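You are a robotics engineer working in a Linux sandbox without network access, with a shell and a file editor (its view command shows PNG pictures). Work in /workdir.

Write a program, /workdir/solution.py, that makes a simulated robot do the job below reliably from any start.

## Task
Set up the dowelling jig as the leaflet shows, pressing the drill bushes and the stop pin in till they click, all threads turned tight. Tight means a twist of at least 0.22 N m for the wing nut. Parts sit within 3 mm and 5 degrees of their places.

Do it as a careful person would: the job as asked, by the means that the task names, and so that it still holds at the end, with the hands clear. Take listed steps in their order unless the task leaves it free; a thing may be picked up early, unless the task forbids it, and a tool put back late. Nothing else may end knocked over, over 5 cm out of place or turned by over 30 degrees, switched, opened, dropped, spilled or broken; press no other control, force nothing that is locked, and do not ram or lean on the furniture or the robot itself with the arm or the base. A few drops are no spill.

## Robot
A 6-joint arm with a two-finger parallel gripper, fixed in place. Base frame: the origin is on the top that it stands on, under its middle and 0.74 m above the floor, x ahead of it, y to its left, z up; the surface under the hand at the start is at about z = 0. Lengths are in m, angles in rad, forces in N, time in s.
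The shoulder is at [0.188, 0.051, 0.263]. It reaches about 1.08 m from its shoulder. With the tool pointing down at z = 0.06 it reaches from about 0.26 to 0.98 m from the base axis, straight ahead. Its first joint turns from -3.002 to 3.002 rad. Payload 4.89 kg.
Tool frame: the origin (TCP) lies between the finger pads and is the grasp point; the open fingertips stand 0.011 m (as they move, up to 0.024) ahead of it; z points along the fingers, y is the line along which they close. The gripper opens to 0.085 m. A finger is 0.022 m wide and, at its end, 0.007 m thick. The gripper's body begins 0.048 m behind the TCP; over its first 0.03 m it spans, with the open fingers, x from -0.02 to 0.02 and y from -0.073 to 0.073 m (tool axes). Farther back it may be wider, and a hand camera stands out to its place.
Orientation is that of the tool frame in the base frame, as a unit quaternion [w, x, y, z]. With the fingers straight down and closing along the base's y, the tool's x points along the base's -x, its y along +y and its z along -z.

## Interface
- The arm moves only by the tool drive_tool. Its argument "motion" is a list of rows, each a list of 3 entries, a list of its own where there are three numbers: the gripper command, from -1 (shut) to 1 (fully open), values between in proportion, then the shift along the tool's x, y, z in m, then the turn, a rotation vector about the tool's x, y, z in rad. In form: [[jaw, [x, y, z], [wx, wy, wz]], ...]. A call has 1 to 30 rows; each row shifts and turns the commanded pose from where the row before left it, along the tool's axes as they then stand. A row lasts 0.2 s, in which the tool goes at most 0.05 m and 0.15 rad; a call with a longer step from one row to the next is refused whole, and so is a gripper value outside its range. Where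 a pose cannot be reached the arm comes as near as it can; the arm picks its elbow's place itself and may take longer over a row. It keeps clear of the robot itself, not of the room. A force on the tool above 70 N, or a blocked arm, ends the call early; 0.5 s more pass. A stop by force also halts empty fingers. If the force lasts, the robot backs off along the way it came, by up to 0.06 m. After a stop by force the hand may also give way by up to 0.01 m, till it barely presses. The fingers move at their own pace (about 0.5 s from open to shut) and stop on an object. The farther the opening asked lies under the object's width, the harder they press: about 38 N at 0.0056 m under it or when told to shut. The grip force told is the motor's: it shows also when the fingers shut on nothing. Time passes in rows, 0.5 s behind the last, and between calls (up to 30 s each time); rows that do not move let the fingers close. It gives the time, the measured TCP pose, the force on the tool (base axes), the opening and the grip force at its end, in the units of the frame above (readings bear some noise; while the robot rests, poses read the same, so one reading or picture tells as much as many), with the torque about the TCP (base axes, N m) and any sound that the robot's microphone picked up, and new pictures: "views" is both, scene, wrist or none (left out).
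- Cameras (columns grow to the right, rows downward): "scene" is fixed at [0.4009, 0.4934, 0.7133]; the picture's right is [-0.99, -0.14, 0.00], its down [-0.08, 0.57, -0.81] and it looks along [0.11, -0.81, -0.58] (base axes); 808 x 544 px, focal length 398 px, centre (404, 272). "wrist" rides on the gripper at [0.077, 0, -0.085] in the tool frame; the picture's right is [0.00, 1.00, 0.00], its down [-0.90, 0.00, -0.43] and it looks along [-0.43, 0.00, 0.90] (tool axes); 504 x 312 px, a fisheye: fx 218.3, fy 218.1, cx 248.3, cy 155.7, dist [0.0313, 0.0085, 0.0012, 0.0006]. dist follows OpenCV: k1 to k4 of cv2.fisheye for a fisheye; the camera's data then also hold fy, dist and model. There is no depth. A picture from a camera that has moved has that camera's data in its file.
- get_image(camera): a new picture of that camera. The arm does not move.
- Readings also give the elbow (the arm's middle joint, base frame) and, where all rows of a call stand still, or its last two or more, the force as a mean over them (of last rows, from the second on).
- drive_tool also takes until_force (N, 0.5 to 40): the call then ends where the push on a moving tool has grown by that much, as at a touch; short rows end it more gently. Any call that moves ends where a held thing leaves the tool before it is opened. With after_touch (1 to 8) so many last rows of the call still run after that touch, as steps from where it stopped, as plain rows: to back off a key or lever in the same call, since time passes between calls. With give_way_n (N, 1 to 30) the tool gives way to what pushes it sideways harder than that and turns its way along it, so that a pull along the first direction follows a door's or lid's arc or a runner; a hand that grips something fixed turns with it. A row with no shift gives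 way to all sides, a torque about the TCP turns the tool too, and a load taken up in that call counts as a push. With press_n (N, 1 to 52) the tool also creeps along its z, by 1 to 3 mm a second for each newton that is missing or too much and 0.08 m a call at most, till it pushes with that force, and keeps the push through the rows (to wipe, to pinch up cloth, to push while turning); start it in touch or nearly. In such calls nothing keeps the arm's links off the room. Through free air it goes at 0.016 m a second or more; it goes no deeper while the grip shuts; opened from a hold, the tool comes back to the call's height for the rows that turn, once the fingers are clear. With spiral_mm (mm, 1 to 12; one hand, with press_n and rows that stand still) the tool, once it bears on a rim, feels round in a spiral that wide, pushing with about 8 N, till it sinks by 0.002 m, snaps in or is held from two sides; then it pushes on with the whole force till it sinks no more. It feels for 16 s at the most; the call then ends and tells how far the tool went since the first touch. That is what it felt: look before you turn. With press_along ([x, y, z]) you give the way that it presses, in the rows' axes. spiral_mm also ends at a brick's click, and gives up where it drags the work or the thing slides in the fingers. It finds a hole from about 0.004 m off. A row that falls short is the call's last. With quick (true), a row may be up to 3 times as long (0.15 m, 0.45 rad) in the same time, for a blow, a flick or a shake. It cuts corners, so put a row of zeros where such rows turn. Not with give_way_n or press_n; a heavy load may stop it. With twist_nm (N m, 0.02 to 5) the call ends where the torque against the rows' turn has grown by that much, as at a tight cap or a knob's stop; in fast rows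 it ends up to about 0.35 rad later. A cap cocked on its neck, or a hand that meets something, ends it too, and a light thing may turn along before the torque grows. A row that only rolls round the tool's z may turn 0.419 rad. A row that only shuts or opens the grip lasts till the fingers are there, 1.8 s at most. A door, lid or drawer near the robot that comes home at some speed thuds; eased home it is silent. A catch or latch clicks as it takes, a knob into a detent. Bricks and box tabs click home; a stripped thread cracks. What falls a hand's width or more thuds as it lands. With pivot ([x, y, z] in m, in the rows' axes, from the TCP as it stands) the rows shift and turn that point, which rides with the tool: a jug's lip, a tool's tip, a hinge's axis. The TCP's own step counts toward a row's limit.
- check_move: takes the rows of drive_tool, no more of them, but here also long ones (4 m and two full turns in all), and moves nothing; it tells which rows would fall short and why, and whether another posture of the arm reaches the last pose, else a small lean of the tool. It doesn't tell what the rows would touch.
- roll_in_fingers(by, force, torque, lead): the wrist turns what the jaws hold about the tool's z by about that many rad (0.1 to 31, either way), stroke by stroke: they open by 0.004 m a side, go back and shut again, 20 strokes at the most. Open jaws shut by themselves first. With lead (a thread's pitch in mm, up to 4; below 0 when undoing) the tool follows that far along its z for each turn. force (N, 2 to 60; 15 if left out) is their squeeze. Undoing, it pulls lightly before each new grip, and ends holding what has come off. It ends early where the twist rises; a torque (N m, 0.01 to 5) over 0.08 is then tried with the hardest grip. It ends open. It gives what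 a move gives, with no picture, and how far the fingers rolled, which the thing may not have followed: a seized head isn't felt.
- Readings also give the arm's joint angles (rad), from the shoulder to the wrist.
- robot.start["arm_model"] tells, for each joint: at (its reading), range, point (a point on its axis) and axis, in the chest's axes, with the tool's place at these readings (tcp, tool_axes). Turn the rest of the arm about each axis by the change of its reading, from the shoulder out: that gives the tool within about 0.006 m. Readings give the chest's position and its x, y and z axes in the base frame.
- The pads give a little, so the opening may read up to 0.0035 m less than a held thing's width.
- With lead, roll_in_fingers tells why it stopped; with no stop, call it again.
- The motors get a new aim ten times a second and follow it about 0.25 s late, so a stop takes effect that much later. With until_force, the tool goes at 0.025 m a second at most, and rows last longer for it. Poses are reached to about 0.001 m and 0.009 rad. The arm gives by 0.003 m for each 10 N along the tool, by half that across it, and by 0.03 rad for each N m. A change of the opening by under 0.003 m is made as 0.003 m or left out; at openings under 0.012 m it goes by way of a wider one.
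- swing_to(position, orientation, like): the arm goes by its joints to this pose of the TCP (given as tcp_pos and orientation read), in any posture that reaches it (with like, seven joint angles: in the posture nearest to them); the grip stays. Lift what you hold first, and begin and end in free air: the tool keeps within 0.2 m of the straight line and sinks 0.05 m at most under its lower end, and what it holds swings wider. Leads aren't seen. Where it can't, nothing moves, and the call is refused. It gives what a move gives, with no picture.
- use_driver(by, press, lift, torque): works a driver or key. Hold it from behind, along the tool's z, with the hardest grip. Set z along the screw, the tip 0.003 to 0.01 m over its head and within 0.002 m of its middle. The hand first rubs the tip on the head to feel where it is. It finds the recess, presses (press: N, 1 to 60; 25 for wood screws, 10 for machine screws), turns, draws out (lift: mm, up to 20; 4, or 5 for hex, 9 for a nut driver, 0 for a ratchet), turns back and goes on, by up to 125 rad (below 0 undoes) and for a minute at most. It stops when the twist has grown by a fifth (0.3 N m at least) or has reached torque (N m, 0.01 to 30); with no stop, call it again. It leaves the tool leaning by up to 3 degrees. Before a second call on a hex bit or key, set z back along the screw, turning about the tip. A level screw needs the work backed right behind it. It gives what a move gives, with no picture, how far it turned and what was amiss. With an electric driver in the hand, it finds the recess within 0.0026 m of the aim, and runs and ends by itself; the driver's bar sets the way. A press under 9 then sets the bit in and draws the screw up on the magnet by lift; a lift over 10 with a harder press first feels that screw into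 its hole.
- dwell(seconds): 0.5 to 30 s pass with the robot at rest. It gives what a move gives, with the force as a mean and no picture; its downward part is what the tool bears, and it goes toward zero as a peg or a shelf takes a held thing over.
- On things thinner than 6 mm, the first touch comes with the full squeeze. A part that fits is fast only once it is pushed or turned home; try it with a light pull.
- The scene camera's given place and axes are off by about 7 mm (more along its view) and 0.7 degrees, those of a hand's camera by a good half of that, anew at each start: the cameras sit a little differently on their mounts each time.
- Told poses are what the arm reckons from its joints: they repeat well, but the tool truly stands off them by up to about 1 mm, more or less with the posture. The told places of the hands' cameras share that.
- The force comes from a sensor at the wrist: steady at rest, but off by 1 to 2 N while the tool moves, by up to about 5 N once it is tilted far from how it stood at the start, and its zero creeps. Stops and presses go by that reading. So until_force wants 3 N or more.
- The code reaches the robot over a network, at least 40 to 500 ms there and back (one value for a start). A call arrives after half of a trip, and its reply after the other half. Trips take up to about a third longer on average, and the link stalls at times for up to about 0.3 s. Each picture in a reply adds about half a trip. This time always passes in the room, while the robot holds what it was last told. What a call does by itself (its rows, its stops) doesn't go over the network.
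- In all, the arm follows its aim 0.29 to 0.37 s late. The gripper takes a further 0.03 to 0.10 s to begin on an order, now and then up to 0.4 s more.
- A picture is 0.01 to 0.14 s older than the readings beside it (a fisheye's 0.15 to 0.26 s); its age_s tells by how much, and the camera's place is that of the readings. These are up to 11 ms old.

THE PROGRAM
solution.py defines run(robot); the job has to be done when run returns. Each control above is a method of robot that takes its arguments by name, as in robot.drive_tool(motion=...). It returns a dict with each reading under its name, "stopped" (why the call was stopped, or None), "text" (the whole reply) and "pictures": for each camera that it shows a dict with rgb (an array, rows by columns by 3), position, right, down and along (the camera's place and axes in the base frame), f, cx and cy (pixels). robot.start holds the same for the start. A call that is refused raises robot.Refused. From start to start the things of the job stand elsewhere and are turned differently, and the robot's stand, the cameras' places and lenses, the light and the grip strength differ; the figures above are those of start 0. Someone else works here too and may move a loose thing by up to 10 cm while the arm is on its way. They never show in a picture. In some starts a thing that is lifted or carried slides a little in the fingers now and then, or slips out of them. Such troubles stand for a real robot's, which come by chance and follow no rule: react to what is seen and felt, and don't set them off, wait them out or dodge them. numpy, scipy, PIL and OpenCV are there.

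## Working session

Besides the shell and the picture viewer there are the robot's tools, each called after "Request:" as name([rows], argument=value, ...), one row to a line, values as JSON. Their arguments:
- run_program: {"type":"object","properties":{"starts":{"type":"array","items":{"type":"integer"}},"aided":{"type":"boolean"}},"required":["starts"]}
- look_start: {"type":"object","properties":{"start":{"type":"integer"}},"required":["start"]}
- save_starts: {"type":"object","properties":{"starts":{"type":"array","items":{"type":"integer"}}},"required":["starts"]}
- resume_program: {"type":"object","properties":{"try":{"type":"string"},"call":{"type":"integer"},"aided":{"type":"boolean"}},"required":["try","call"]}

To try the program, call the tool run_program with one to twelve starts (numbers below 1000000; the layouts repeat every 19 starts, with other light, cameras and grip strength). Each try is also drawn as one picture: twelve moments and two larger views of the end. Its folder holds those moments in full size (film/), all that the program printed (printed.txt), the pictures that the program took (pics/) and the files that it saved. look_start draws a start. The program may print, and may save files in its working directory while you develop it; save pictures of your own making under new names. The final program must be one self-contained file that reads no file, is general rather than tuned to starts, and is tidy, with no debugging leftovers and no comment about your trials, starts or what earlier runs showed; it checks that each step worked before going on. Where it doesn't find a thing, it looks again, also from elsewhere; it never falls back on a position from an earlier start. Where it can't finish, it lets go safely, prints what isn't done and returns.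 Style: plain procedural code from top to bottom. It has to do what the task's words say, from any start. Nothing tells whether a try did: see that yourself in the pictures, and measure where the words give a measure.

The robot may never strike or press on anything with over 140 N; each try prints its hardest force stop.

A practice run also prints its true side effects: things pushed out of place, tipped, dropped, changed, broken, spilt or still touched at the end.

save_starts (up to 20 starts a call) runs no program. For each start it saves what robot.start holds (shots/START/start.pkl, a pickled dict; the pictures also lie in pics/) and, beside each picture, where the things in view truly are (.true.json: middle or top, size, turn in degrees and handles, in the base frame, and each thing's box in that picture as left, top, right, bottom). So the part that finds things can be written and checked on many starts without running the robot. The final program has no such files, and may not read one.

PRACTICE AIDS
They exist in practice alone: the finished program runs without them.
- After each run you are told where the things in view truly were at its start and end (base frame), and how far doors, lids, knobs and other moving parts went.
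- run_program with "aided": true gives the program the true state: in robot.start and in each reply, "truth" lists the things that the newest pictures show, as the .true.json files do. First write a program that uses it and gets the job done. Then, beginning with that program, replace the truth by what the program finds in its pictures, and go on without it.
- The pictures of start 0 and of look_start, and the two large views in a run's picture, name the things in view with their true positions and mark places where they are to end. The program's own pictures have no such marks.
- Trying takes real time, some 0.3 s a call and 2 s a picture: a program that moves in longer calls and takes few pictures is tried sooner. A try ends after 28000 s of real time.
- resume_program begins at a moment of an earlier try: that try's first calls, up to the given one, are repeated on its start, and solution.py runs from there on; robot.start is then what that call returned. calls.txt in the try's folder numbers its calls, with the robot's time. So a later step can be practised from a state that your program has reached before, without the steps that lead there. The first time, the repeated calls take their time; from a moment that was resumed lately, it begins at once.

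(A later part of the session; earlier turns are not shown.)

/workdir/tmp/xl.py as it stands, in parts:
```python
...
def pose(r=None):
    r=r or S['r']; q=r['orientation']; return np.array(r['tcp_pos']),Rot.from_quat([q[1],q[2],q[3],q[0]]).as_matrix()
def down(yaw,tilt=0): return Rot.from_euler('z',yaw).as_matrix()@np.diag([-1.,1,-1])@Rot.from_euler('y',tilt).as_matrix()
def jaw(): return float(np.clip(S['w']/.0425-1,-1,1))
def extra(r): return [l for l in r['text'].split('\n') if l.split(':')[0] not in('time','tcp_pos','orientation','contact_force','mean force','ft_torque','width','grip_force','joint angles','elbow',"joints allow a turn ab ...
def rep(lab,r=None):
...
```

```bash
cd /workdir; mkdir -p src
cat > src/a_model.py <<'E'
"""Set up the dowelling jig: risers, guide bar, wing nuts, drill bushes, stop pin.

Poses are 4 x 4 matrices in the robot's base frame; lengths are in metres.
A part's own frame has its origin at the middle of its foot and z along its axis.
The jig's frame lies on the bench amid the plate's four screws, with y toward the fence.
"""
from types import SimpleNamespace

import cv2
import numpy as np
from scipy.ndimage import map_coordinates
from scipy.optimize import least_squares
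from scipy.spatial.transform import Rotation

X, Y, Z = np.eye(3)
DOWN = np.diag([-1.0, 1.0, -1.0])


# ---------------------------------------------------------------- frames and solids

def frame(origin=(0, 0, 0), axes=np.eye(3)):
    """A pose, or a stack of poses, from origins and axes."""
    origin, axes = np.asarray(origin, float), np.asarray(axes, float)
    pose = np.zeros(np.broadcast_shapes(origin.shape[:-1], axes.shape[:-2]) + (4, 4))
    pose[..., :3, :3], pose[..., :3, 3], pose[..., 3, 3] = axes, origin, 1
    return pose


def turn(vector):
    """Rotation matrices from rotation vectors."""
    vector = np.asarray(vector, float)
    return Rotation.from_rotvec(vector.reshape(-1, 3)).as_matrix().reshape(vector.shape + (3,))


def about(axis, angle):
    return turn(np.asarray(angle, float)[..., None] * axis)


def inverse(pose):
    return np.linalg.inv(pose)


def apply(pose, points):
    return np.asarray(points, float) @ np.swapaxes(pose[..., :3, :3], -1, -2) + pose[..., None, :3, 3]


def spot(pose, point):
    return pose[..., :3, :3] @ np.asarray(point, float) + pose[..., :3, 3]


def shifted(pose, shift):
    return frame(shift) @ pose


def unit(vector):
    return vector / (np.linalg.norm(vector, axis=-1, keepdims=True) + 1e-12)


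def angle_between(a, b):
    return Rotation.from_matrix(a[:3, :3].T @ b[:3, :3]).magnitude()


def yaw_of(pose):
    return np.arctan2(pose[..., 1, 0], pose[..., 0, 0])


def prism(outline, low, high, pose=np.eye(4), colour=None):
    """A convex solid: an anticlockwise outline drawn out along z. Its faces are (normal, offset)."""
    outline = np.asarray(outline, float)
    side = unit(np.roll(outline, -1, 0) - outline)
    normals = np.vstack([np.c_[side[:, 1], -side[:, 0], np.zeros(len(side))], -Z, Z])
    offsets = np.r_[(normals[:-2, :2] * outline).sum(1), -low, high]
    corners = np.vstack([np.c_[outline, np.full(len(outline), z)] for z in (low, high)])
    return moved(SimpleNamespace(corners=corners, normals=normals, offsets=offsets, colour=colour), pose)


def moved(solid, pose):
    normals = solid.normals @ pose[:3, :3].T
    return SimpleNamespace(corners=apply(pose, solid.corners), normals=normals,
                           offsets=solid.offsets + normals @ pose[:3, 3], colour=solid.colour)


def box(x0, x1, y0, y1, low, high, colour=None):
    return prism([(x0, y0), (x1, y0), (x1, y1), (x0, y1)], low, high, colour=colour)


def cylinder(diameter, low, high, at=(0, 0), colour=None, sides=24):
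    angles = np.arange(sides) * 2 * np.pi / sides
    return prism(np.c_[np.cos(angles), np.sin(angles)] * diameter / 2 + at, low, high, colour=colour)


def gap_to(solid, points):
    """Distance of points from a solid: exact before its faces, on the short side at its edges."""
    return (points @ solid.normals.T - solid.offsets).max(-1)


def hidden(points, eye, solids):
    """Which points have one of the solids between them and the eye."""
    result = np.zeros(len(points), bool)
    for solid in solids:
        depth = points @ solid.normals.T - solid.offsets + 0.0003
        rate = (eye - points) @ solid.normals.T
        cross = -depth / np.where(np.abs(rate) < 1e-12, 1e-12, rate)
        enter = np.where(rate < 0, cross, 0).max(1)
        leave = np.where(rate >= 0, cross, 1).min(1)
        result |= np.maximum(enter, 0) < np.minimum(leave, 1)
    return result


# ---------------------------------------------------------------- the things of the job

PLATE_TOP, FENCE_TOP, BLOCK_TOP, STUD_TOP = 0.018, 0.038, 0.024, 0.078
RISER_TOP, BAR_TOP = 0.042, 0.064
STUD_X, STUD_Y, BUSH_X = 0.110, 0.024, 0.048
PIN_HOLE = (-0.060, -0.033)
PLATE_MARKS = [(x, y, 0.003) for x in (-0.145, 0.145) for y in (-0.048, 0.048)] + [PIN_HOLE + (0.011,)]
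PLATE = box(-0.16, 0.16, -0.063, 0.08, 0, PLATE_TOP)
FENCE = box(-0.16, 0.16, 0.062, 0.08, 0, FENCE_TOP)
STUDS = [cylinder(0.008, PLATE_TOP, STUD_TOP, (x, STUD_Y), sides=8) for x in (-STUD_X, STUD_X)]
BLOCK = box(-0.055, 0.055, -0.055, 0.055, 0, BLOCK_TOP)
SIDEWAYS = frame(axes=np.array([Y, Z, X]).T)
LEAFLET_WIDTH, LEAFLET_LEAN, LEAFLET_TOP, LEAFLET_DEPTH = 0.42, 0.134, 0.265, 0.193
LEAFLET = prism([(0, 0), (LEAFLET_DEPTH, 0), (LEAFLET_LEAN, LEAFLET_TOP)],
                -LEAFLET_WIDTH / 2, LEAFLET_WIDTH / 2, SIDEWAYS)


E
cat > src/c_camera.py <<'E'
# ---------------------------------------------------------------- pictures

def view_of(picture):
    """A picture with its camera's told pose and lens."""
    axes = Rotation.from_matrix(np.array([picture["right"], picture["down"], picture["along"]]).T).as_matrix()
    rgb = np.asarray(picture["rgb"], np.float32)
    told = frame(picture["position"], axes)
    return SimpleNamespace(log=np.log(rgb + 8), told=told, pose=told, dist=picture.get("dist"), hand=[],
                           focal=np.array([picture["f"], picture.get("fy", picture["f"])]),
                           centre=np.array([picture["cx"], picture["cy"]]),
                           lit=np.ones(rgb.shape[:2], np.float32))


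def project(view, points, pose=None):
    """Pixel (column, row) of points."""
    pose = view.pose if pose is None else pose
    local = (points - pose[:3, 3]) @ pose[:3, :3]
    if view.dist is None:
        return view.centre + view.focal * local[..., :2] / np.maximum(local[..., 2:], 1e-3)
    radius = np.hypot(local[..., 0], local[..., 1]) + 1e-9
    angle = np.arctan2(radius, local[..., 2])
    bent = angle * np.polyval(np.r_[view.dist[::-1], 1], angle * angle)
    return view.centre + view.focal * local[..., :2] * (bent / radius)[..., None]


def sample(image, pixels):
    """Values of an image at pixels; zero outside it."""
    flat = pixels.reshape(-1, pixels.shape[-2], 2).astype(np.float32)
    values = cv2.remap(image, flat, None, cv2.INTER_LINEAR, borderMode=cv2.BORDER_CONSTANT)
    return values.reshape(pixels.shape[:-1] + image.shape[2:])


def blur(image, sigma):
    return cv2.GaussianBlur(image, (0, 0), sigma)


def grid(pose, half_x, half_y, step):
    """Points on a pose's xy plane, as rows (y) by columns (x)."""
    xs, ys = np.meshgrid(np.arange(-half_x, half_x + step / 2, step), np.arange(-half_y, half_y + step / 2, step))
    return apply(pose, np.stack([xs, ys, 0 * xs], -1))


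E
cat > src/d_jig.py <<'E'
# ---------------------------------------------------------------- finding the fixed things

def bright_patch(view, centre, half, step, solid, yaws):
    """Best pose and match of a solid's top face, which is lighter than the bench around it."""
    top = solid.corners[:, 2].max()
    points = grid(frame((centre[0], centre[1], top)), half, half, step)
    pixels = project(view, points)
    seen = sample(view.lit, pixels) > 0.99
    light = sample(view.log[..., 1], pixels)
    light[~seen] = np.median(light[seen]) if seen.any() else 0
    reach = step * np.ceil((np.linalg.norm(solid.corners[:, :2], axis=1).max() + 0.035) / step)
    found = []
    for yaw in yaws:
        gap = gap_to(solid, grid(frame(Z * top / 2, about(Z, -yaw)), reach, reach, step))
        inside, rim = (gap < -step / 3).astype(np.float32), ((gap > step / 3) & (gap < 0.03)).astype(np.float32)
        means = [cv2.filter2D(light, -1, mask / mask.sum()) for mask in (inside, rim)]
        spreads = [cv2.filter2D(light ** 2, -1, mask / mask.sum()) - mean ** 2
                   for mask, mean in zip((inside, rim), means)]
        match = (means[0] - means[1]) / np.sqrt(np.maximum(2 * spreads[0] + spreads[1], 0) + 0.04)
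        row, column = np.unravel_index(match.argmax(), match.shape)
        found.append((match[row, column], frame(points[row, column] * (1, 1, 0), about(Z, yaw))))
    return max(found, key=lambda entry: entry[0])


E
cat > tmp/t_jig.py <<'E'
import pickle,time
for f in ('a_model','c_camera','d_jig'): exec(open(f'src/{f}.py').read())
np.set_printoptions(precision=3,suppress=True,linewidth=200)
BARE=box(-.16,.16,-.0625,.0625,0,.018)
out={}
for s in range(19):
    d=pickle.load(open(f'shots/{s}/start.pkl','rb')); v=view_of(d['pictures']['scene']); t=time.time()
    m,P=bright_patch(v,(.45,-.15),.75,.006,BARE,np.radians(np.arange(0,180,4)))
    m2,P2=bright_patch(v,(.45,-.15),.75,.006,BARE,np.radians(np.arange(0,180,4))[:1])
    print(s,round(float(m),2),P[:2,3],round(np.degrees(yaw_of(P))),round(time.time()-t,1)); out[s]=P
pickle.dump(out,open('tmp/coarse.pkl','wb'))
d=pickle.load(open(f'shots/4/start.pkl','rb'));o=[]
for s in (0,7,12+1,18):
    d=pickle.load(open(f'shots/{s}/start.pkl','rb')); v=view_of(d['pictures']['scene'])
    im=sample(d['pictures']['scene']['rgb'],project(v,grid(frame((0,0,.1)),.3,.3,.0015)))[::-1,:,::-1].copy()
    for k in range(0,401,33): im[k,::4]=(0,255,0); im[::4,k]=(0,255,0)
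    o.append(im)
cv2.imwrite('tmp/a.png',np.hstack(o))
E
python3 tmp/t_jig.py
```

```text
0 1.74 [ 0.54  -0.174] 0 0.5
1 2.03 [ 0.54  -0.294] 136 0.5
2 1.37 [ 0.546 -0.282] 176 0.5
3 1.94 [ 0.552 -0.276] 136 0.5
4 1.76 [ 0.552 -0.282] 0 0.5
5 1.75 [ 0.558 -0.276] 0 0.5
6 1.48 [ 0.18  -0.612] 92 0.5
7 1.66 [ 0.606 -0.066] 0 0.5
8 1.55 [ 0.588 -0.192] 136 0.5
9 1.49 [ 0.606 -0.174] 0 0.5
10 1.57 [ 0.6   -0.264] 0 0.5
11 1.57 [ 0.6   -0.288] 0 0.5
12 1.51 [ 0.582 -0.27 ] 136 0.5
13 1.82 [ 0.57  -0.192] 136 0.5
14 1.92 [ 0.6   -0.234] 0 0.5
15 1.52 [ 0.606 -0.294] 0 0.5
16 1.77 [ 0.594 -0.126] 0 0.5
17 1.54 [ 0.258 -0.57 ] 136 0.5
18 1.39 [ 0.546 -0.234] 0 0.5
```

View /workdir/tmp/a.png

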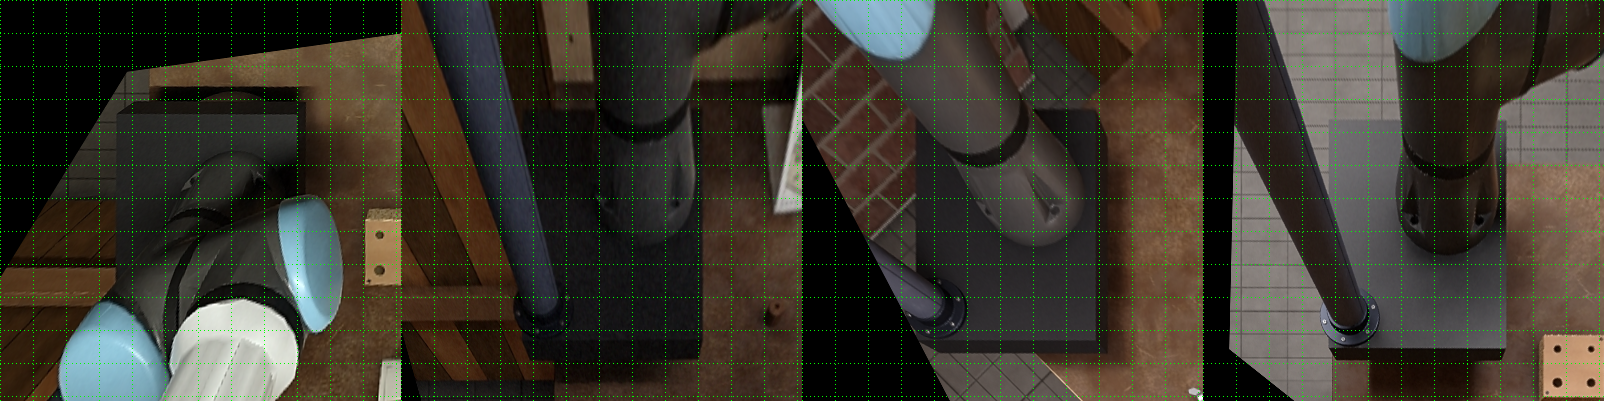

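```bash
cd /workdir; cat > src/b_arm.py <<'E'
# ---------------------------------------------------------------- the arm's model

SHOULDER = np.array([0.06, 0.0, 0.263])
UPPER_ARM, FOREARM, WRIST_LINK, TOOL_LENGTH, SIDE_OFFSET = 0.425, 0.392, 0.100, 0.242, 0.134
TOOL_AT_ZERO = np.array([-X, Z, Y]).T
FULL_OPENING, PAD_HALF = 0.085, 0.011
PLINTH = box(-0.13, 0.155, -0.22, 0.135, 0, 0.103)
ROBOT_BODY = [cylinder(0.19, 0, 0.35, SHOULDER[:2], sides=12), cylinder(0.1, 0, 1.2, (-0.09, -0.18), sides=8)]


def joints_for(tool):
    """Joint angles, elbow up, for tool poses; not-a-number out of reach."""
    with np.errstate(invalid="ignore"):
        wrist = tool[..., :3, 3] - TOOL_LENGTH * tool[..., :3, 2] - SHOULDER
        radius = np.hypot(wrist[..., 0], wrist[..., 1])
        pan = np.arctan2(wrist[..., 1], wrist[..., 0]) - np.arcsin(np.minimum(SIDE_OFFSET / radius, 1))
        rest = about(Z, -pan) @ tool[..., :3, :3] @ TOOL_AT_ZERO.T
        pitch = np.arctan2(-rest[..., 0, 1], -rest[..., 2, 1])
        out = np.sqrt(radius ** 2 - SIDE_OFFSET ** 2) - WRIST_LINK * np.cos(pitch)
        up = wrist[..., 2] + WRIST_LINK * np.sin(pitch)
        elbow = np.arccos((out ** 2 + up ** 2 - UPPER_ARM ** 2 - FOREARM ** 2) / (2 * UPPER_ARM * FOREARM))
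        lift = np.arctan2(out, up) - np.arctan2(FOREARM * np.sin(elbow), UPPER_ARM + FOREARM * np.cos(elbow))
        return np.stack([pan, lift, elbow, lift + elbow - pitch, np.arccos(np.clip(rest[..., 1, 1], -1, 1)),
                         np.arctan2(-rest[..., 1, 0], rest[..., 1, 2])], -1)


def tool_axes(joints):
    pan, lift, elbow, bend, swing, roll = np.moveaxis(joints, -1, 0)
    return about(Z, pan) @ about(Y, lift + elbow - bend) @ about(X, -swing) @ about(Y, roll) @ TOOL_AT_ZERO


def joint_room(job, joints):
    """How far the joints stay from their ends, from a stretched elbow and from a folded wrist."""
    room = np.minimum(joints - job.limits[:, 0], job.limits[:, 1] - joints).min(-1)
    room = np.minimum(room, np.minimum(joints[..., 2] - 0.2, np.sin(joints[..., 4]) - 0.35))
    return np.nan_to_num(room, nan=-1.0)


def tip_reach(opening):
    """How far the fingertips stand ahead of the TCP."""
    return np.interp(opening, [0, 0.025, 0.04, 0.06, 0.085], [0.0238, 0.0237, 0.0223, 0.0188, 0.0107])


def hand_solids(opening):
    """What the fingers hide from the wrist camera, in the tool frame."""
    tip, inner = tip_reach(opening), opening / 2
    solids = [cylinder(0.076, -0.14, -0.066, sides=12)]
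    for pose in (np.eye(4), frame(axes=about(Z, np.pi))):
        link = [(inner + 0.001, tip - 0.036), (0.004, -0.08), (0.04, -0.095), (inner + 0.032, tip - 0.07),
                (inner + 0.032, tip - 0.046), (inner + 0.008, tip - 0.027)]
        solids += [moved(box(-PAD_HALF, PAD_HALF, inner, inner + 0.0075, tip - 0.0375, tip), pose),
                   prism(cv2.convexHull(np.float32(link))[:, 0], -0.016, 0.016, pose @ SIDEWAYS)]
    return solids


def hand_balls(opening):
    """Balls (x, y, z, radius) that fill the hand and its camera, in the tool frame."""
    tip, inner = tip_reach(opening), opening / 2
    finger = [(x, inner + y, tip, 0) for x in (-PAD_HALF, 0, PAD_HALF) for y in (0, 0.007)]
    finger += [(x, inner + 0.0037, tip - back, 0.0038) for x in (-0.0075, 0, 0.0075)
               for back in (0.004, 0.011, 0.018, 0.025)]
    finger += [(x, inner + y, tip - back, radius) for x in (-0.007, 0.007)
               for y, back, radius in ((0.008, 0.034, 0.007), (0.016, 0.042, 0.009), (0.023, 0.052, 0.010))]
    finger += [(0, inner + 0.01, tip - 0.06, 0.019), (0, inner / 2 + 0.03, tip - 0.08, 0.022)]
    body = [(0, 0, -0.075, 0.027), (0, 0, -0.1, 0.042), (0, 0, -0.135, 0.044), (0, 0, -0.17, 0.046),
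            (0.083, 0, -0.098, 0.032), (0.055, 0, -0.11, 0.016), (-0.043, 0, -0.1, 0.03), (-0.043, 0, -0.13, 0.03)]
    return np.array(finger + [(x, -y, z, r) for x, y, z, r in finger] + body)


def arm_balls(tool, joints):
    """Centres and radii of balls along the arm: the upper arm's, then the forearm's and the wrist's."""
    pan, lift, elbow = joints[..., 0], joints[..., 1], joints[..., 2]
    ahead = np.stack([np.cos(pan), np.sin(pan), 0 * pan], -1)
    side = np.cross(Z, ahead)
    upper = UPPER_ARM * (ahead * np.sin(lift)[..., None] + Z * np.cos(lift)[..., None])
    fore = FOREARM * (ahead * np.sin(lift + elbow)[..., None] + Z * np.cos(lift + elbow)[..., None])
    first = SHOULDER + upper + fore
    last = tool[..., :3, 3] - TOOL_LENGTH * tool[..., :3, 2]
    second = first + SIDE_OFFSET * side
    balls = [(SHOULDER + 0.138 * side + k * upper, 0.075) for k in (0, 0.2, 0.4, 0.6, 0.8, 1)]
    balls += [(SHOULDER + upper + k * fore, 0.055) for k in (0, 0.2, 0.4, 0.6, 0.8)]
    balls += [(first, 0.058), ((first + second) / 2, 0.048), (second, 0.055), (second - 0.25 * (last - second), 0.05),
              (last, 0.055), (last - 0.02 * tool[..., :3, 2], 0.05), (last + 0.04 * tool[..., :3, 2], 0.046)]
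    return np.stack([centre for centre, _ in balls], -2), np.array([radius for _, radius in balls])


def clearance(job, tools, opening, solids, load=()):
    """Room left round the robot at each tool pose; below zero where it would touch or cannot go.

    The fingers need only be free; the hand and the arm, known less exactly, count with a margin.
    """
    joints = joints_for(tools)
    room = np.minimum(joint_room(job, joints) - 0.06, 1.0)
    able = room > 0
    if not able.any():
        return room
    balls = np.vstack([hand_balls(opening)] + [np.c_[points, np.zeros(len(points))] for points in load])
    arm, arm_radii = arm_balls(tools[able], joints[able])
    centres = np.concatenate([apply(tools[able], balls[:, :3]), arm[:, 6:]], 1)
    radii = np.r_[balls[:, 3], arm_radii[6:]]
    radii = radii + np.where(radii > 0.025, 0.006, 0)
    gaps = np.where(radii > 0, centres[..., 2] - radii, 1).min(1) + 0.001
    gaps = np.minimum(np.where(gaps > 0.002, gaps + 0.004, gaps), 0.05)
    for solid in solids + [PLINTH]:
        near = ((centres + radii[:, None] > solid.corners.min(0) - 0.02)
                & (centres - radii[:, None] < solid.corners.max(0) + 0.02)).all(-1)
        rows, columns = np.nonzero(near)
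        np.minimum.at(gaps, rows, gap_to(solid, centres[near]) - radii[columns])
    for solid in ROBOT_BODY:
        gaps = np.minimum(gaps, (gap_to(solid, centres) - radii).min(1))
    outer = np.r_[np.nonzero(balls[:, 3] > 0.02)[0], len(radii) - np.arange(1, 6)]
    apart = np.linalg.norm(centres[:, outer, None] - arm[:, None, :6], axis=-1) - radii[outer, None] - arm_radii[:6]
    room[able] = np.minimum(gaps, apart.min((1, 2)))
    return room


E
cat > src/e_move.py <<'E'
# ---------------------------------------------------------------- moving

def note(job, reply):
    """Take over the readings of a reply."""
    w, x, y, z = reply["orientation"]
    job.reply = reply
    job.tool = frame(reply["tcp_pos"], Rotation.from_quat([x, y, z, w]).as_matrix())
    job.heard += [line for line in reply["text"].splitlines() if line.startswith("heard")]
    return reply


def settle(job, pose):
    """Name the pose outright, so that the arm's aim and the program's agree again."""
    x, y, z, w = Rotation.from_matrix(pose[:3, :3]).as_quat().tolist()
    try:
        note(job, job.robot.swing_to(position=pose[:3, 3].tolist(), orientation=[w, x, y, z],
                                     like=job.reply["joint angles"]))
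        job.aim = pose
    except job.robot.Refused:
        job.aim = job.tool


def rows_through(job, start, poses):
    jaw = float(np.clip(2 * job.opening / FULL_OPENING - 1, -1, 1))
    rows = []
    for before, after in zip([start] + list(poses), poses):
        step = inverse(before) @ after
        rows.append([jaw, step[:3, 3].tolist(), Rotation.from_matrix(step[:3, :3]).as_rotvec().tolist()])
    return rows


def drive(job, poses, **limits):
    """Go through the poses, one a row. False if the arm stopped or fell short on the way."""
    for first in range(0, len(poses), 30):
        batch = poses[first:first + 30]
        reply = note(job, job.robot.drive_tool(motion=rows_through(job, job.aim, batch), **limits))
        if "out of reach" in reply["text"]:
            settle(job, job.tool)
            return False
        job.aim = job.tool if reply["stopped"] or "press_n" in limits else batch[-1]
        if reply["stopped"]:
            return False
    return True


def line(start, end, step=0.04, swing=0.13):
    """Poses on the straight way from start to end, the start left out."""
    spin = Rotation.from_matrix(start[:3, :3].T @ end[:3, :3]).as_rotvec()
    shift = end[:3, 3] - start[:3, 3]
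    count = int(max(np.linalg.norm(shift) / step, np.linalg.norm(spin) / swing)) + 1
    share = np.arange(1, count + 1)[:, None] / count
    return frame(start[:3, 3] + share * shift, start[:3, :3] @ turn(share * spin))


def slide(job, pose, step=0.04, **limits):
    return drive(job, line(job.aim, pose, step), **limits)


def rest(job, rows=2, **limits):
    return drive(job, [job.aim] * rows, **limits)


def set_fingers(job, opening):
    """Open or shut the fingers; gives the width that they reached."""
    job.opening = opening
    rest(job, 3)
    return job.reply["width"]


def arc(start, end):
    """Poses round the robot's base from start to end, with the wrist turning the way that its joints allow."""
    joints = joints_for(np.array([start, end]))
    if np.isnan(joints).any():
        return None
    ends = np.array([start[:3, 3], end[:3, 3]]) - SHOULDER * (1, 1, 0)
    polar = np.c_[np.hypot(ends[:, 0], ends[:, 1]), np.arctan2(ends[:, 1], ends[:, 0]), ends[:, 2]]
    change, travel = joints[1] - joints[0], polar[1] - polar[0]
    spin = abs(change[0]) + abs(change[1] + change[2] - change[3]) + abs(change[4]) + abs(change[5])
    count = int(max(np.linalg.norm(travel * (1, polar[:, 0].max(), 1)) / 0.04, spin / 0.14)) + 1
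    share = np.arange(1, count + 1)[:, None] / count
    radius, bearing, height = (polar[0] + share * travel).T
    places = np.c_[radius * np.cos(bearing) + SHOULDER[0], radius * np.sin(bearing), height]
    return frame(places, tool_axes(joints[0] + share * change))


def raised(pose, height):
    return shifted(pose, Z * max(height - pose[2, 3], 0))


def routes(job, goal):
    """Ways to the goal as lists of legs, the plainest first: low, higher, then by the open space before the jig."""
    start = job.aim
    middle = frame(spot(job.jig, (0, -0.08, 0)) if job.jig is not None else (0.55, -0.2, 0), DOWN)
    middle[:3, :3] = about(Z, np.arctan2(middle[1, 3], middle[0, 3])) @ DOWN
    for detour in (False, True):
        for height in (0, 0.09, 0.13, 0.17, 0.22, 0.28, 0.34):
            for share in (1, 0):
                stops = [raised(start, height * share), raised(goal, height * share)]
                if detour:
                    stops.insert(1, raised(middle, max(height, 0.15)))
                legs = [arc(a, b) for a, b in zip(stops, stops[1:])]
                if all(leg is not None for leg in legs) and (share or detour):
                    rise = [line(start, stops[0])] if stops[0][2, 3] > start[2, 3] + 0.001 else []
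                    sink = [line(stops[-1], goal)] if stops[-1][2, 3] > goal[2, 3] + 0.001 else []
                    yield rise + legs + sink


def travel(job, goal):
    """Go to the goal through free air. False if there is no clear way or the arm did not get there."""
    solids, opening = obstacles(job), job.reply["width"]
    load = [apply(job.held.in_hand, job.held.kind.hull)] if job.held else []
    ends = clearance(job, np.array([job.aim, goal]), opening, solids, load)
    needed = min(0.012, ends.min() - 0.002)
    for legs in routes(job, goal):
        poses = np.concatenate(legs)
        between = frame((poses[1:, :3, 3] + poses[:-1, :3, 3]) / 2, poses[1:, :3, :3])
        if clearance(job, np.concatenate([poses, between]), opening, solids, load).min() < needed:
            continue
        coarse = poses[::-1][::len(poses) // 30 + 1][::-1]
        try:
            if "would fall short" in job.robot.check_move(motion=rows_through(job, job.aim, coarse))["text"]:
                continue
        except job.robot.Refused:
            continue
        if not all(drive(job, leg) for leg in legs):
            return False
        settle(job, goal)
        return True
    return False


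def snap(job):
    """A wrist picture, taken at rest, with what the fingers hide masked out."""
    rest(job, 1)
    view = view_of(job.robot.get_image(camera="wrist")["pictures"]["wrist"])
    view.tool = view.told @ inverse(job.camera_told)
    view.opening = job.reply["width"]
    return corrected(job, view)


def corrected(job, view):
    view.pose = view.told @ job.camera_error
    view.hand = [moved(solid, view.tool) for solid in hand_solids(view.opening)]
    rows, columns = np.indices(view.lit.shape)
    lit = (np.hypot(columns - view.centre[0], rows - view.centre[1]) < 1.08 * view.focal[0]).astype(np.uint8)
    for solid in view.hand:
        cv2.fillConvexPoly(lit, cv2.convexHull(np.int32(project(view, solid.corners))), 0)
    view.lit = cv2.erode(lit, np.ones((9, 9), np.uint8)).astype(np.float32)
    return view


def look(job, target, distance, side=Z, heading=None, unlike=()):
    """Photograph a point from about that distance and side, and from other sides than the views in `unlike`."""
    camera = job.camera_told @ job.camera_error
    leans = np.array([0 * X] + [lean * np.array([np.cos(a), np.sin(a), 0]) for lean in (0.2, 0.4, 0.6, 0.8, 1.0)
                                for a in np.arange(12) * np.pi / 6])
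    headings = np.arange(12) * np.pi / 6
    upright = about(Z, headings) @ DOWN @ about(Y, 0.22)
    axes = (turn(leans)[:, None] @ upright).reshape(-1, 3, 3)
    sides = np.repeat(turn(leans) @ Z, len(headings), 0)
    solids = obstacles(job)
    for scale in (1.0, 1.25, 0.8, 1.6):
        eyes = target + sides * distance * scale
        tools = frame(eyes - axes @ camera[:3, 3], axes)
        cost = 2 * np.linalg.norm(sides - unit(np.asarray(side, float)), axis=1) + 0.7 * (1 + axes[:, 2, 2])
        if heading is None:
            cost += 0.12 * np.abs(joints_for(tools) - joints_for(job.aim)).sum(1)
        else:
            cost += 1 - np.cos(np.tile(headings, len(leans)) - heading)
        for view in unlike:
            cost += 6 * np.maximum(0.5 - np.linalg.norm(sides - unit(view.pose[:3, 3] - target), axis=1), 0)
        cost[clearance(job, tools, job.reply["width"], solids) < 0.012] = np.nan
        tries = 0
        for index in np.argsort(cost)[:np.isfinite(cost).sum()]:
            if hidden(np.array([target]), eyes[index], fixed_solids(job)).any():
                continue
            if travel(job, tools[index]):
                return snap(job)
            tries += 1
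            if tries == 4:
                break
    return None


E
cat >> src/d_jig.py <<'E'
def fixed_solids(job):
    """The jig, the holed block, the leaflet and the wall with its shelf, as far as they are known."""
    return job.fixed + [PLINTH]


def dark_mark(view, pose, x, y, radius):
    """Pixel and contrast of a round dark mark near (x, y) on the plate, or None."""
    half = radius + 0.009
    points = grid(pose @ frame((x, y, PLATE_TOP)), half, half, 0.0004)
    pixels = project(view, points)
    if sample(view.lit, pixels).min() < 0.99:
        return None
    light = np.exp(sample(view.log[..., :2].mean(2), pixels))
    dark = 1 - light / np.percentile(light, 75)
    middle = len(points) // 2
    off = np.linalg.norm(points - points[middle, middle], axis=-1)
    centre = points.reshape(-1, 3)[np.where(off < 0.007, blur(dark, radius / 0.0008), -1).argmax()]
    for _ in range(4):
        off = np.linalg.norm(points - centre, axis=-1)
        around = np.median(dark[(off > radius + 0.002) & (off < radius + 0.004)])
        contrast = np.median(dark[off < 0.85 * radius]) - around
        if contrast < 0.15:
            return None
        weight = np.clip((dark - around) / contrast - 0.2, 0, 0.6) * (off < radius + 0.002)
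        centre = (points * weight[..., None]).sum((0, 1)) / weight.sum()
    return project(view, centre), contrast


def plate_in(view, guess, span):
    """The plate's pose as one wrist picture shows it, and the pixels of its marks by number."""
    yaws = yaw_of(guess) + np.radians(np.arange(-span, span + 1, 1.0))
    _, pose = bright_patch(view, guess[:2, 3], 0.26, 0.002, PLATE_FACE, yaws)
    readings = []
    for candidate in (pose, pose @ frame(axes=about(Z, np.pi))):
        marks = {number: dark_mark(view, candidate, *mark) for number, mark in enumerate(PLATE_MARKS)}
        marks = {number: mark for number, mark in marks.items() if mark}
        readings.append((marks[4][1] if 4 in marks else 0, candidate, {n: mark[0] for n, mark in marks.items()}))
    return max(readings, key=lambda reading: reading[0])


def calibrate(job, sightings):
    """Fit the camera's seat on the hand and the jig's pose to the plate's marks. Gives the misfit in pixels."""
    marks = np.array([(x, y, PLATE_TOP) for x, y, _ in PLATE_MARKS])
    start = job.jig

    def poses(values):
        return frame(values[:3], turn(values[3:6])), start @ frame(values[6:9], about(Z, values[9]))

    def misfit(values):
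        error, jig = poses(values)
        misses = [project(view, spot(jig, marks[number]), view.told @ error) - pixel
                  for view, found in sightings for number, pixel in found.items()]
        return np.r_[np.ravel(misses), values[:3] / 0.02, values[3:6] / 0.03, values[8] / 0.0005]

    result = least_squares(misfit, np.zeros(10), loss="soft_l1", f_scale=0.4, x_scale=0.01)
    job.camera_error, job.jig = poses(result.x)
    job.jig[2, 3] = 0
    return np.median(np.abs(result.fun[:-7]))


def find_leaflet(job, views):
    """The leaflet's pose: the place behind the jig where its face is whiter than what borders it."""
    along = np.linspace(0.03, 0.97, 12)
    border = np.array([(u, v) for u in along for v in (0, 1)] + [(u, v) for u in (0, 1) for v in along])

    def on_face(margin):
        u, v = ((border - 0.5) * (1 + margin * np.array([2 / LEAFLET_WIDTH, 2 / 0.297])) + 0.5).T
        return np.c_[(u - 0.5) * LEAFLET_WIDTH, v * LEAFLET_LEAN, v * LEAFLET_TOP]

    best = np.array([0, 0.2, 0])
    for spans, step, margin in (((0.36, 0.16, 0.5), 0.02, 0.02), ((0.03, 0.03, 0.08), 0.005, 0.006)):
        axes = [np.arange(-span, span + 1e-6, size) for span, size in zip(spans, (step, step, 2.5 * step))]
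        tries = best + np.stack(np.meshgrid(*axes), -1).reshape(-1, 3)
        poses = job.jig @ frame(tries * (1, 1, 0), about(Z, tries[:, 2]))
        score = np.zeros(len(poses))
        for view in views:
            white = np.clip((blur(view.log[..., 2], 1) - view.log[..., 2][view.lit > 0].min()) / 4, 0, 1)
            white = np.dstack([white, view.lit])
            inner, outer = (sample(white, project(view, apply(poses, on_face(m)))) for m in (-margin, margin))
            score += (np.clip(inner[..., 0] - outer[..., 0], -0.25, 0.25) * inner[..., 1] * outer[..., 1]).sum(1)
        best = tries[score.argmax()]
    return poses[score.argmax()]


def find_jig(job):
    """Find the jig, calibrate the wrist camera on it and map what stands round it."""
    for _ in range(3):
        scene = view_of(job.robot.get_image(camera="scene")["pictures"]["scene"])
        _, guess = bright_patch(scene, (0.45, -0.15), 0.75, 0.006, PLATE_FACE, np.radians(np.arange(0, 180, 4)))
        job.fixed = [box(-2, 2, -2, 2, 0, LEAFLET_TOP)]
        view = look(job, spot(guess, Z * 0.27), 0.14)
        contrast, pose, marks = plate_in(view, guess, 6) if view else (0, None, {})
        if contrast and len(marks) >= 3:
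            break
    else:
        return False
    job.jig = pose
    room = [box(-1.5, 1.5, 0.41, 1, 0, 1.5), box(-1.5, 1.5, 0.28, 1, 0.42, 0.72)]
    job.fixed = [moved(solid, pose) for solid in room + [box(-0.6, 0.6, 0.1, 1, 0, LEAFLET_TOP),
                                                         box(-1, 1, -1, 1, 0, STUD_TOP)]]
    views, sightings = [view], [(view, marks)]
    for heading, side, distance in CALIBRATION_VIEWS:
        view = look(job, spot(pose, (0, -0.01, STUD_TOP + 0.001)), distance,
                    pose[:3, :3] @ side, yaw_of(pose) + heading)
        if view:
            views.append(view)
            contrast, seen, marks = plate_in(view, pose, 3)
            if contrast and angle_between(seen, pose) < 0.2:
                sightings.append((view, marks))
    if len(sightings) < 4 or calibrate(job, sightings) > 1.0:
        return False
    job.overview = [corrected(job, view) for view in views]
    guess = job.jig @ frame((0.27, -0.03, 0))
    yaws = yaw_of(guess) + np.radians(np.arange(-16, 17, 2))
    _, job.block = max((bright_patch(view, guess[:2, 3], 0.14, 0.002, BLOCK, yaws) for view in views),
                       key=lambda entry: entry[0])
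    job.leaflet = find_leaflet(job, views)
    job.fixed = [moved(solid, job.jig) for solid in [PLATE, FENCE] + STUDS + room]
    job.fixed += [moved(BLOCK, job.block), moved(LEAFLET, job.leaflet)]
    return True


E
python3 - <<'E'
s=open('/workdir/src/a_model.py').read()
s=s.replace("FENCE = box(","PLATE_FACE = box(-0.16, 0.16, -0.0625, 0.0625, 0, PLATE_TOP)\nFENCE = box(")
open('/workdir/src/a_model.py','w').write(s)
s=open('/workdir/src/d_jig.py').read()
s=s.replace("def bright_patch(","""CALIBRATION_VIEWS = [(0, (0, -0.1, 1), 0.24), (np.pi / 2, (0, -0.6, 1), 0.2), (np.pi / 2, (0.3, -0.1, 1), 0.2),
                     (np.pi, (0, -0.1, 1), 0.24), (-np.pi / 2, (0, -0.4, 1), 0.2), (-np.pi / 2, (-0.4, -0.2, 1), 0.2)]


def bright_patch(""",1)
open('/workdir/src/d_jig.py','w').write(s)
E
cat > tmp/t_hand.py <<'E'
import pickle,time
for f in ('a_model','b_arm','c_camera','d_jig','e_move'): exec(open(f'src/{f}.py').read())
def tool(r):
    w,x,y,z=r['orientation']; return frame(r['tcp_pos'],Rotation.from_quat([x,y,z,w]).as_matrix())
o=[]
for s in (3,7,9,17,0,14):
    d=pickle.load(open(f'shots/{s}/start.pkl','rb')); v=view_of(d['pictures']['scene']); T=tool(d); im=d['pictures']['scene']['rgb'][:,:,::-1].copy()
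    im=(255*(im/255.)**.6).astype(np.uint8)
    B=hand_balls(.085); a,ar=arm_balls(T,joints_for(T)); C=np.vstack([apply(T,B[:,:3]),a]); R=np.r_[B[:,3],ar]
    c0=project(v,spot(T,(0,0,-.11))); k=1000*np.linalg.norm(T[:3,3]-v.pose[:3,3])/v.focal[0]*(.8 if s in(0,3,14) else .9)
    im=cv2.warpAffine(im,np.array([[k,0,250-k*c0[0]],[0,k,190-k*c0[1]]]),(500,380),flags=cv2.INTER_CUBIC)
    for c,r in zip(C,R):
        if r<.009: continue
        p=(project(v,c)-c0)*k+(250,190); z=(c-v.pose[:3,3])@v.pose[:3,2]
        cv2.circle(im,tuple(np.int32(p)),int(r*v.focal[0]/z*k),(0,255,0),1)
    o.append(im)
c=pickle.load(open('tmp/cal0.pkl','rb'))[0]; w=[]
for f,i in (('003',6),('006',2),('009',5)):
    r,g=[x for x in pickle.load(open(f'runs/{f}_start0/log.pkl','rb')) if 'wrist' in x[1]['pictures']][i]; v=view_of(g['pictures']['wrist']); v.pose=v.told@frame(c[:3],turn(c[3:])); im=g['pictures']['wrist']['rgb'][:,:,::-1].copy();im=(255*(im/255.)**.6).astype(np.uint8)
    for sol in hand_solids(r['width']): cv2.polylines(im,[cv2.convexHull(np.int32(np.round(project(v,apply(tool(r),sol.corners)))))],True,(0,255,0))
    w.append(im[:,2:502])
cv2.imwrite('tmp/a.png',np.vstack([np.hstack(o[:3]),np.hstack(o[3:]),np.hstack(w)]))
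E
python3 tmp/t_hand.py
```

```text
Traceback (most recent call last):
  File "/workdir/tmp/t_hand.py", line 15, in <module>
    cv2.circle(im,tuple(np.int32(p)),int(r*v.focal[0]/z*k),(0,255,0),1)
    ~~~~~~~~~~^^^^^^^^^^^^^^^^^^^^^^^^^^^^^^^^^^^^^^^^^^^^^^^^^^^^^^^^^
cv2.error: OpenCV(4.12.0) /io/opencv/modules/imgproc/src/drawing.cpp:1912: error: (-215:Assertion failed) radius >= 0 && thickness <= MAX_THICKNESS && 0 <= shift && shift <= XY_SHIFT in function 'circle'
```

View /workdir/tmp/a.png

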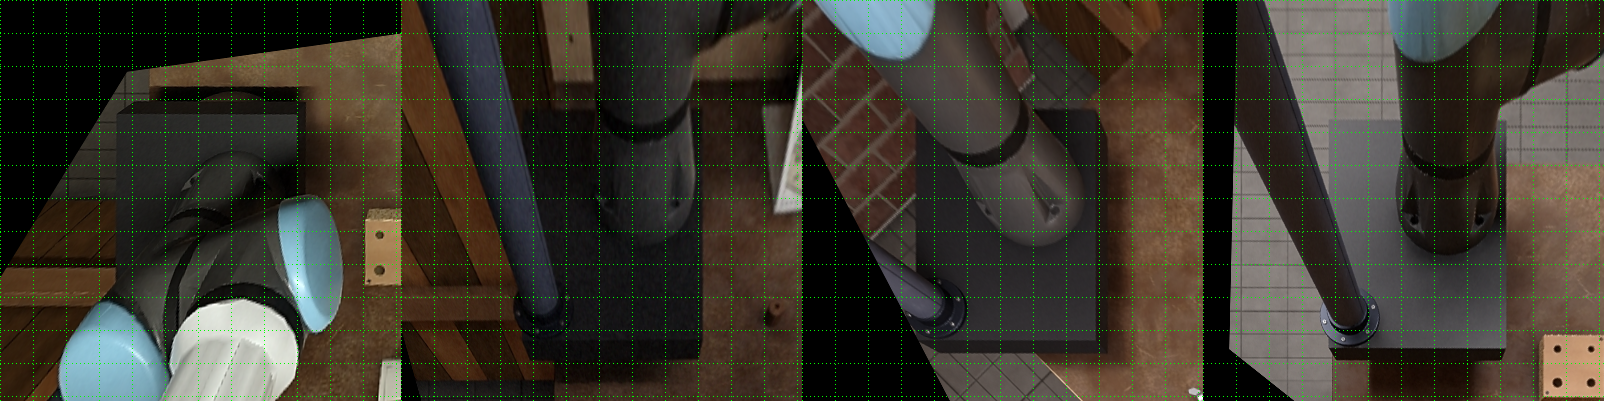

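```bash
cd /workdir; sed -i 's/        cv2.circle(im/        if z>.1: cv2.circle(im/' tmp/t_hand.py; python3 tmp/t_hand.py
```

```text
(no output)
```

View /workdir/tmp/a.png

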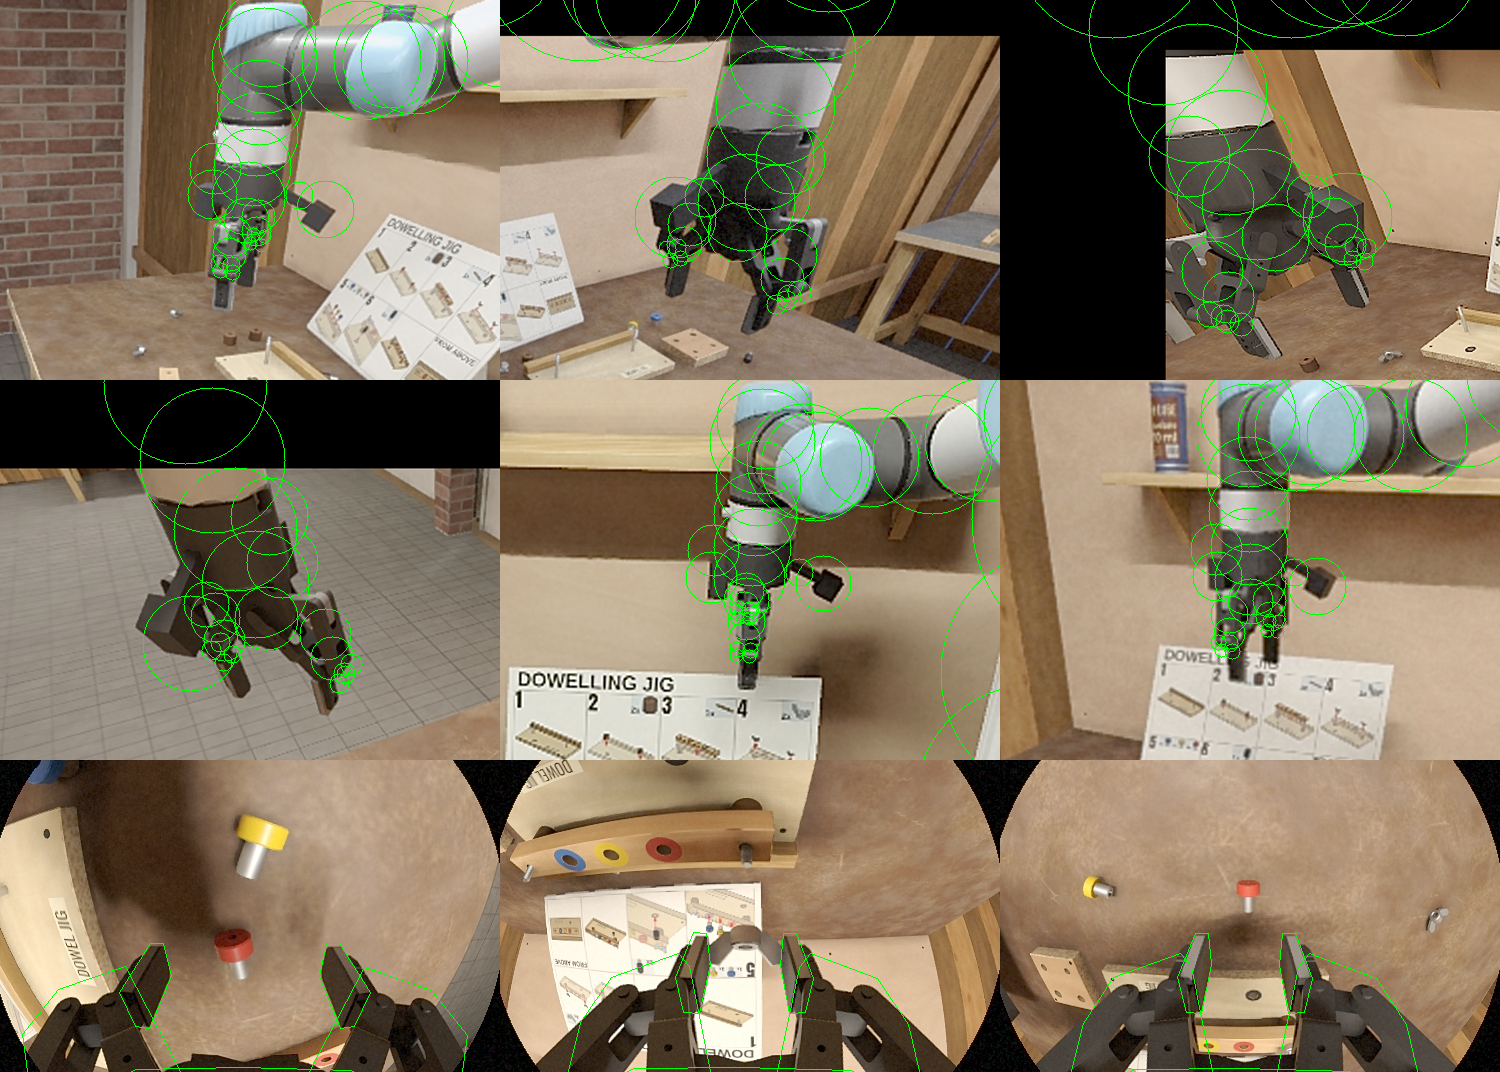

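```bash
cd /workdir; python3 - <<'E'
s=open('/workdir/src/b_arm.py').read()
s=s.replace("""(0.004, -0.08), (0.04, -0.095), (inner + 0.032, tip - 0.07),
                (inner + 0.032, tip - 0.046), (inner + 0.008, tip - 0.027)]""","""(0.004, -0.08), (0.04, -0.11), (0.072, -0.085), (0.072, -0.05),
                (inner + 0.034, tip - 0.043), (inner + 0.01, tip - 0.026)]""")
s=s.replace("(0, inner / 2 + 0.03, tip - 0.08, 0.022)]","(0, 0.052, -0.068, 0.02)]")
s=s.replace("(0.083, 0, -0.098, 0.032), (0.055, 0, -0.11, 0.016), (-0.043, 0, -0.1, 0.03), (-0.043, 0, -0.13, 0.03)]","(0.081, 0, -0.094, 0.027), (0.055, 0, -0.11, 0.016),\n            (-0.034, 0, -0.095, 0.027), (-0.034, 0, -0.125, 0.027)]")
s=s.replace("balls[:, 3] > 0.02)","balls[:, 3] > 0.019)")
open('/workdir/src/b_arm.py','w').write(s)
E
cat > tmp/collect.py <<'E'
import pickle,time
def obstacles(job): return fixed_solids(job)+[box(-2,2,-2,2,0,.035)]
def new_job(robot):
    job = SimpleNamespace(robot=robot, heard=[], held=None, jig=None, fixed=[], opening=FULL_OPENING, camera_error=np.eye(4))
    note(job, robot.start); job.aim=job.tool
    job.limits=np.delete(np.array(robot.start["arm_model"]["range"]),2,0)
    job.camera_told=inverse(job.tool)@view_of(robot.start["pictures"]["wrist"]).told
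    return job
def run(robot):
    np.set_printoptions(precision=4,suppress=True,linewidth=200)
    job=new_job(robot); PICS=[]; TR={}
    class W:
        Refused=robot.Refused
        def __getattr__(s,n):
            def f(**k):
                r=getattr(robot,n)(**k)
                if n=='get_image' and k['camera']=='wrist': PICS.append((r['pictures']['wrist'],job.reply['width']))
                for t in r.get('truth',[]): TR[(t['name'],tuple(t['centre']))]=t
                if n=='check_move' and 'short' in r['text']: print('CHK',r['text'][:130])
                if r['stopped']: print(n,r['stopped'])
                return r
            return f
    job.robot=W(); t=time.time()
    ok=find_jig(job); n0=len(PICS); e=job.camera_error
    print(ok,n0,job.jig[:2,3],np.degrees(yaw_of(job.jig)).round(1),e[:3,3],'blk',(inverse(job.jig)@job.block)[:2,3],'leaf',job.leaflet[:2,3],np.degrees(yaw_of(job.leaflet)).round(0),round(time.time()-t))
    for x,y in [(-.39,-.2),(-.39,.1),(-.13,.11),(-.13,-.2),(.13,-.2),(.13,.11),(.39,.1),(.39,-.2)]:
        if not look(job,spot(job.jig,(x,y,.012)),.34): print('no survey',x,y)
    n1=len(PICS); close=[]
    for k,th in list(TR.items()):
        if 'leaflet' in k[0] or 'tin' in k[0]: continue
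        vs=[]
        for i in range(2):
            v=look(job,np.array(th['centre']),.26 if 'bar' in k[0] else .18,unlike=vs)
            if v: vs.append(v); close.append((k,len(PICS)-1))
            else: print('no close',k)
    pickle.dump(dict(pics=PICS,truth=TR,n0=n0,n1=n1,close=close,jig=job.jig,block=job.block,leaflet=job.leaflet,err=job.camera_error,told=job.camera_told,limits=job.limits),open('data.pkl','wb'))
    print(round(time.time()-t))
E
cat src/a_model.py src/b_arm.py src/c_camera.py src/d_jig.py src/e_move.py tmp/collect.py > solution.py
```

```text
(no output)
```

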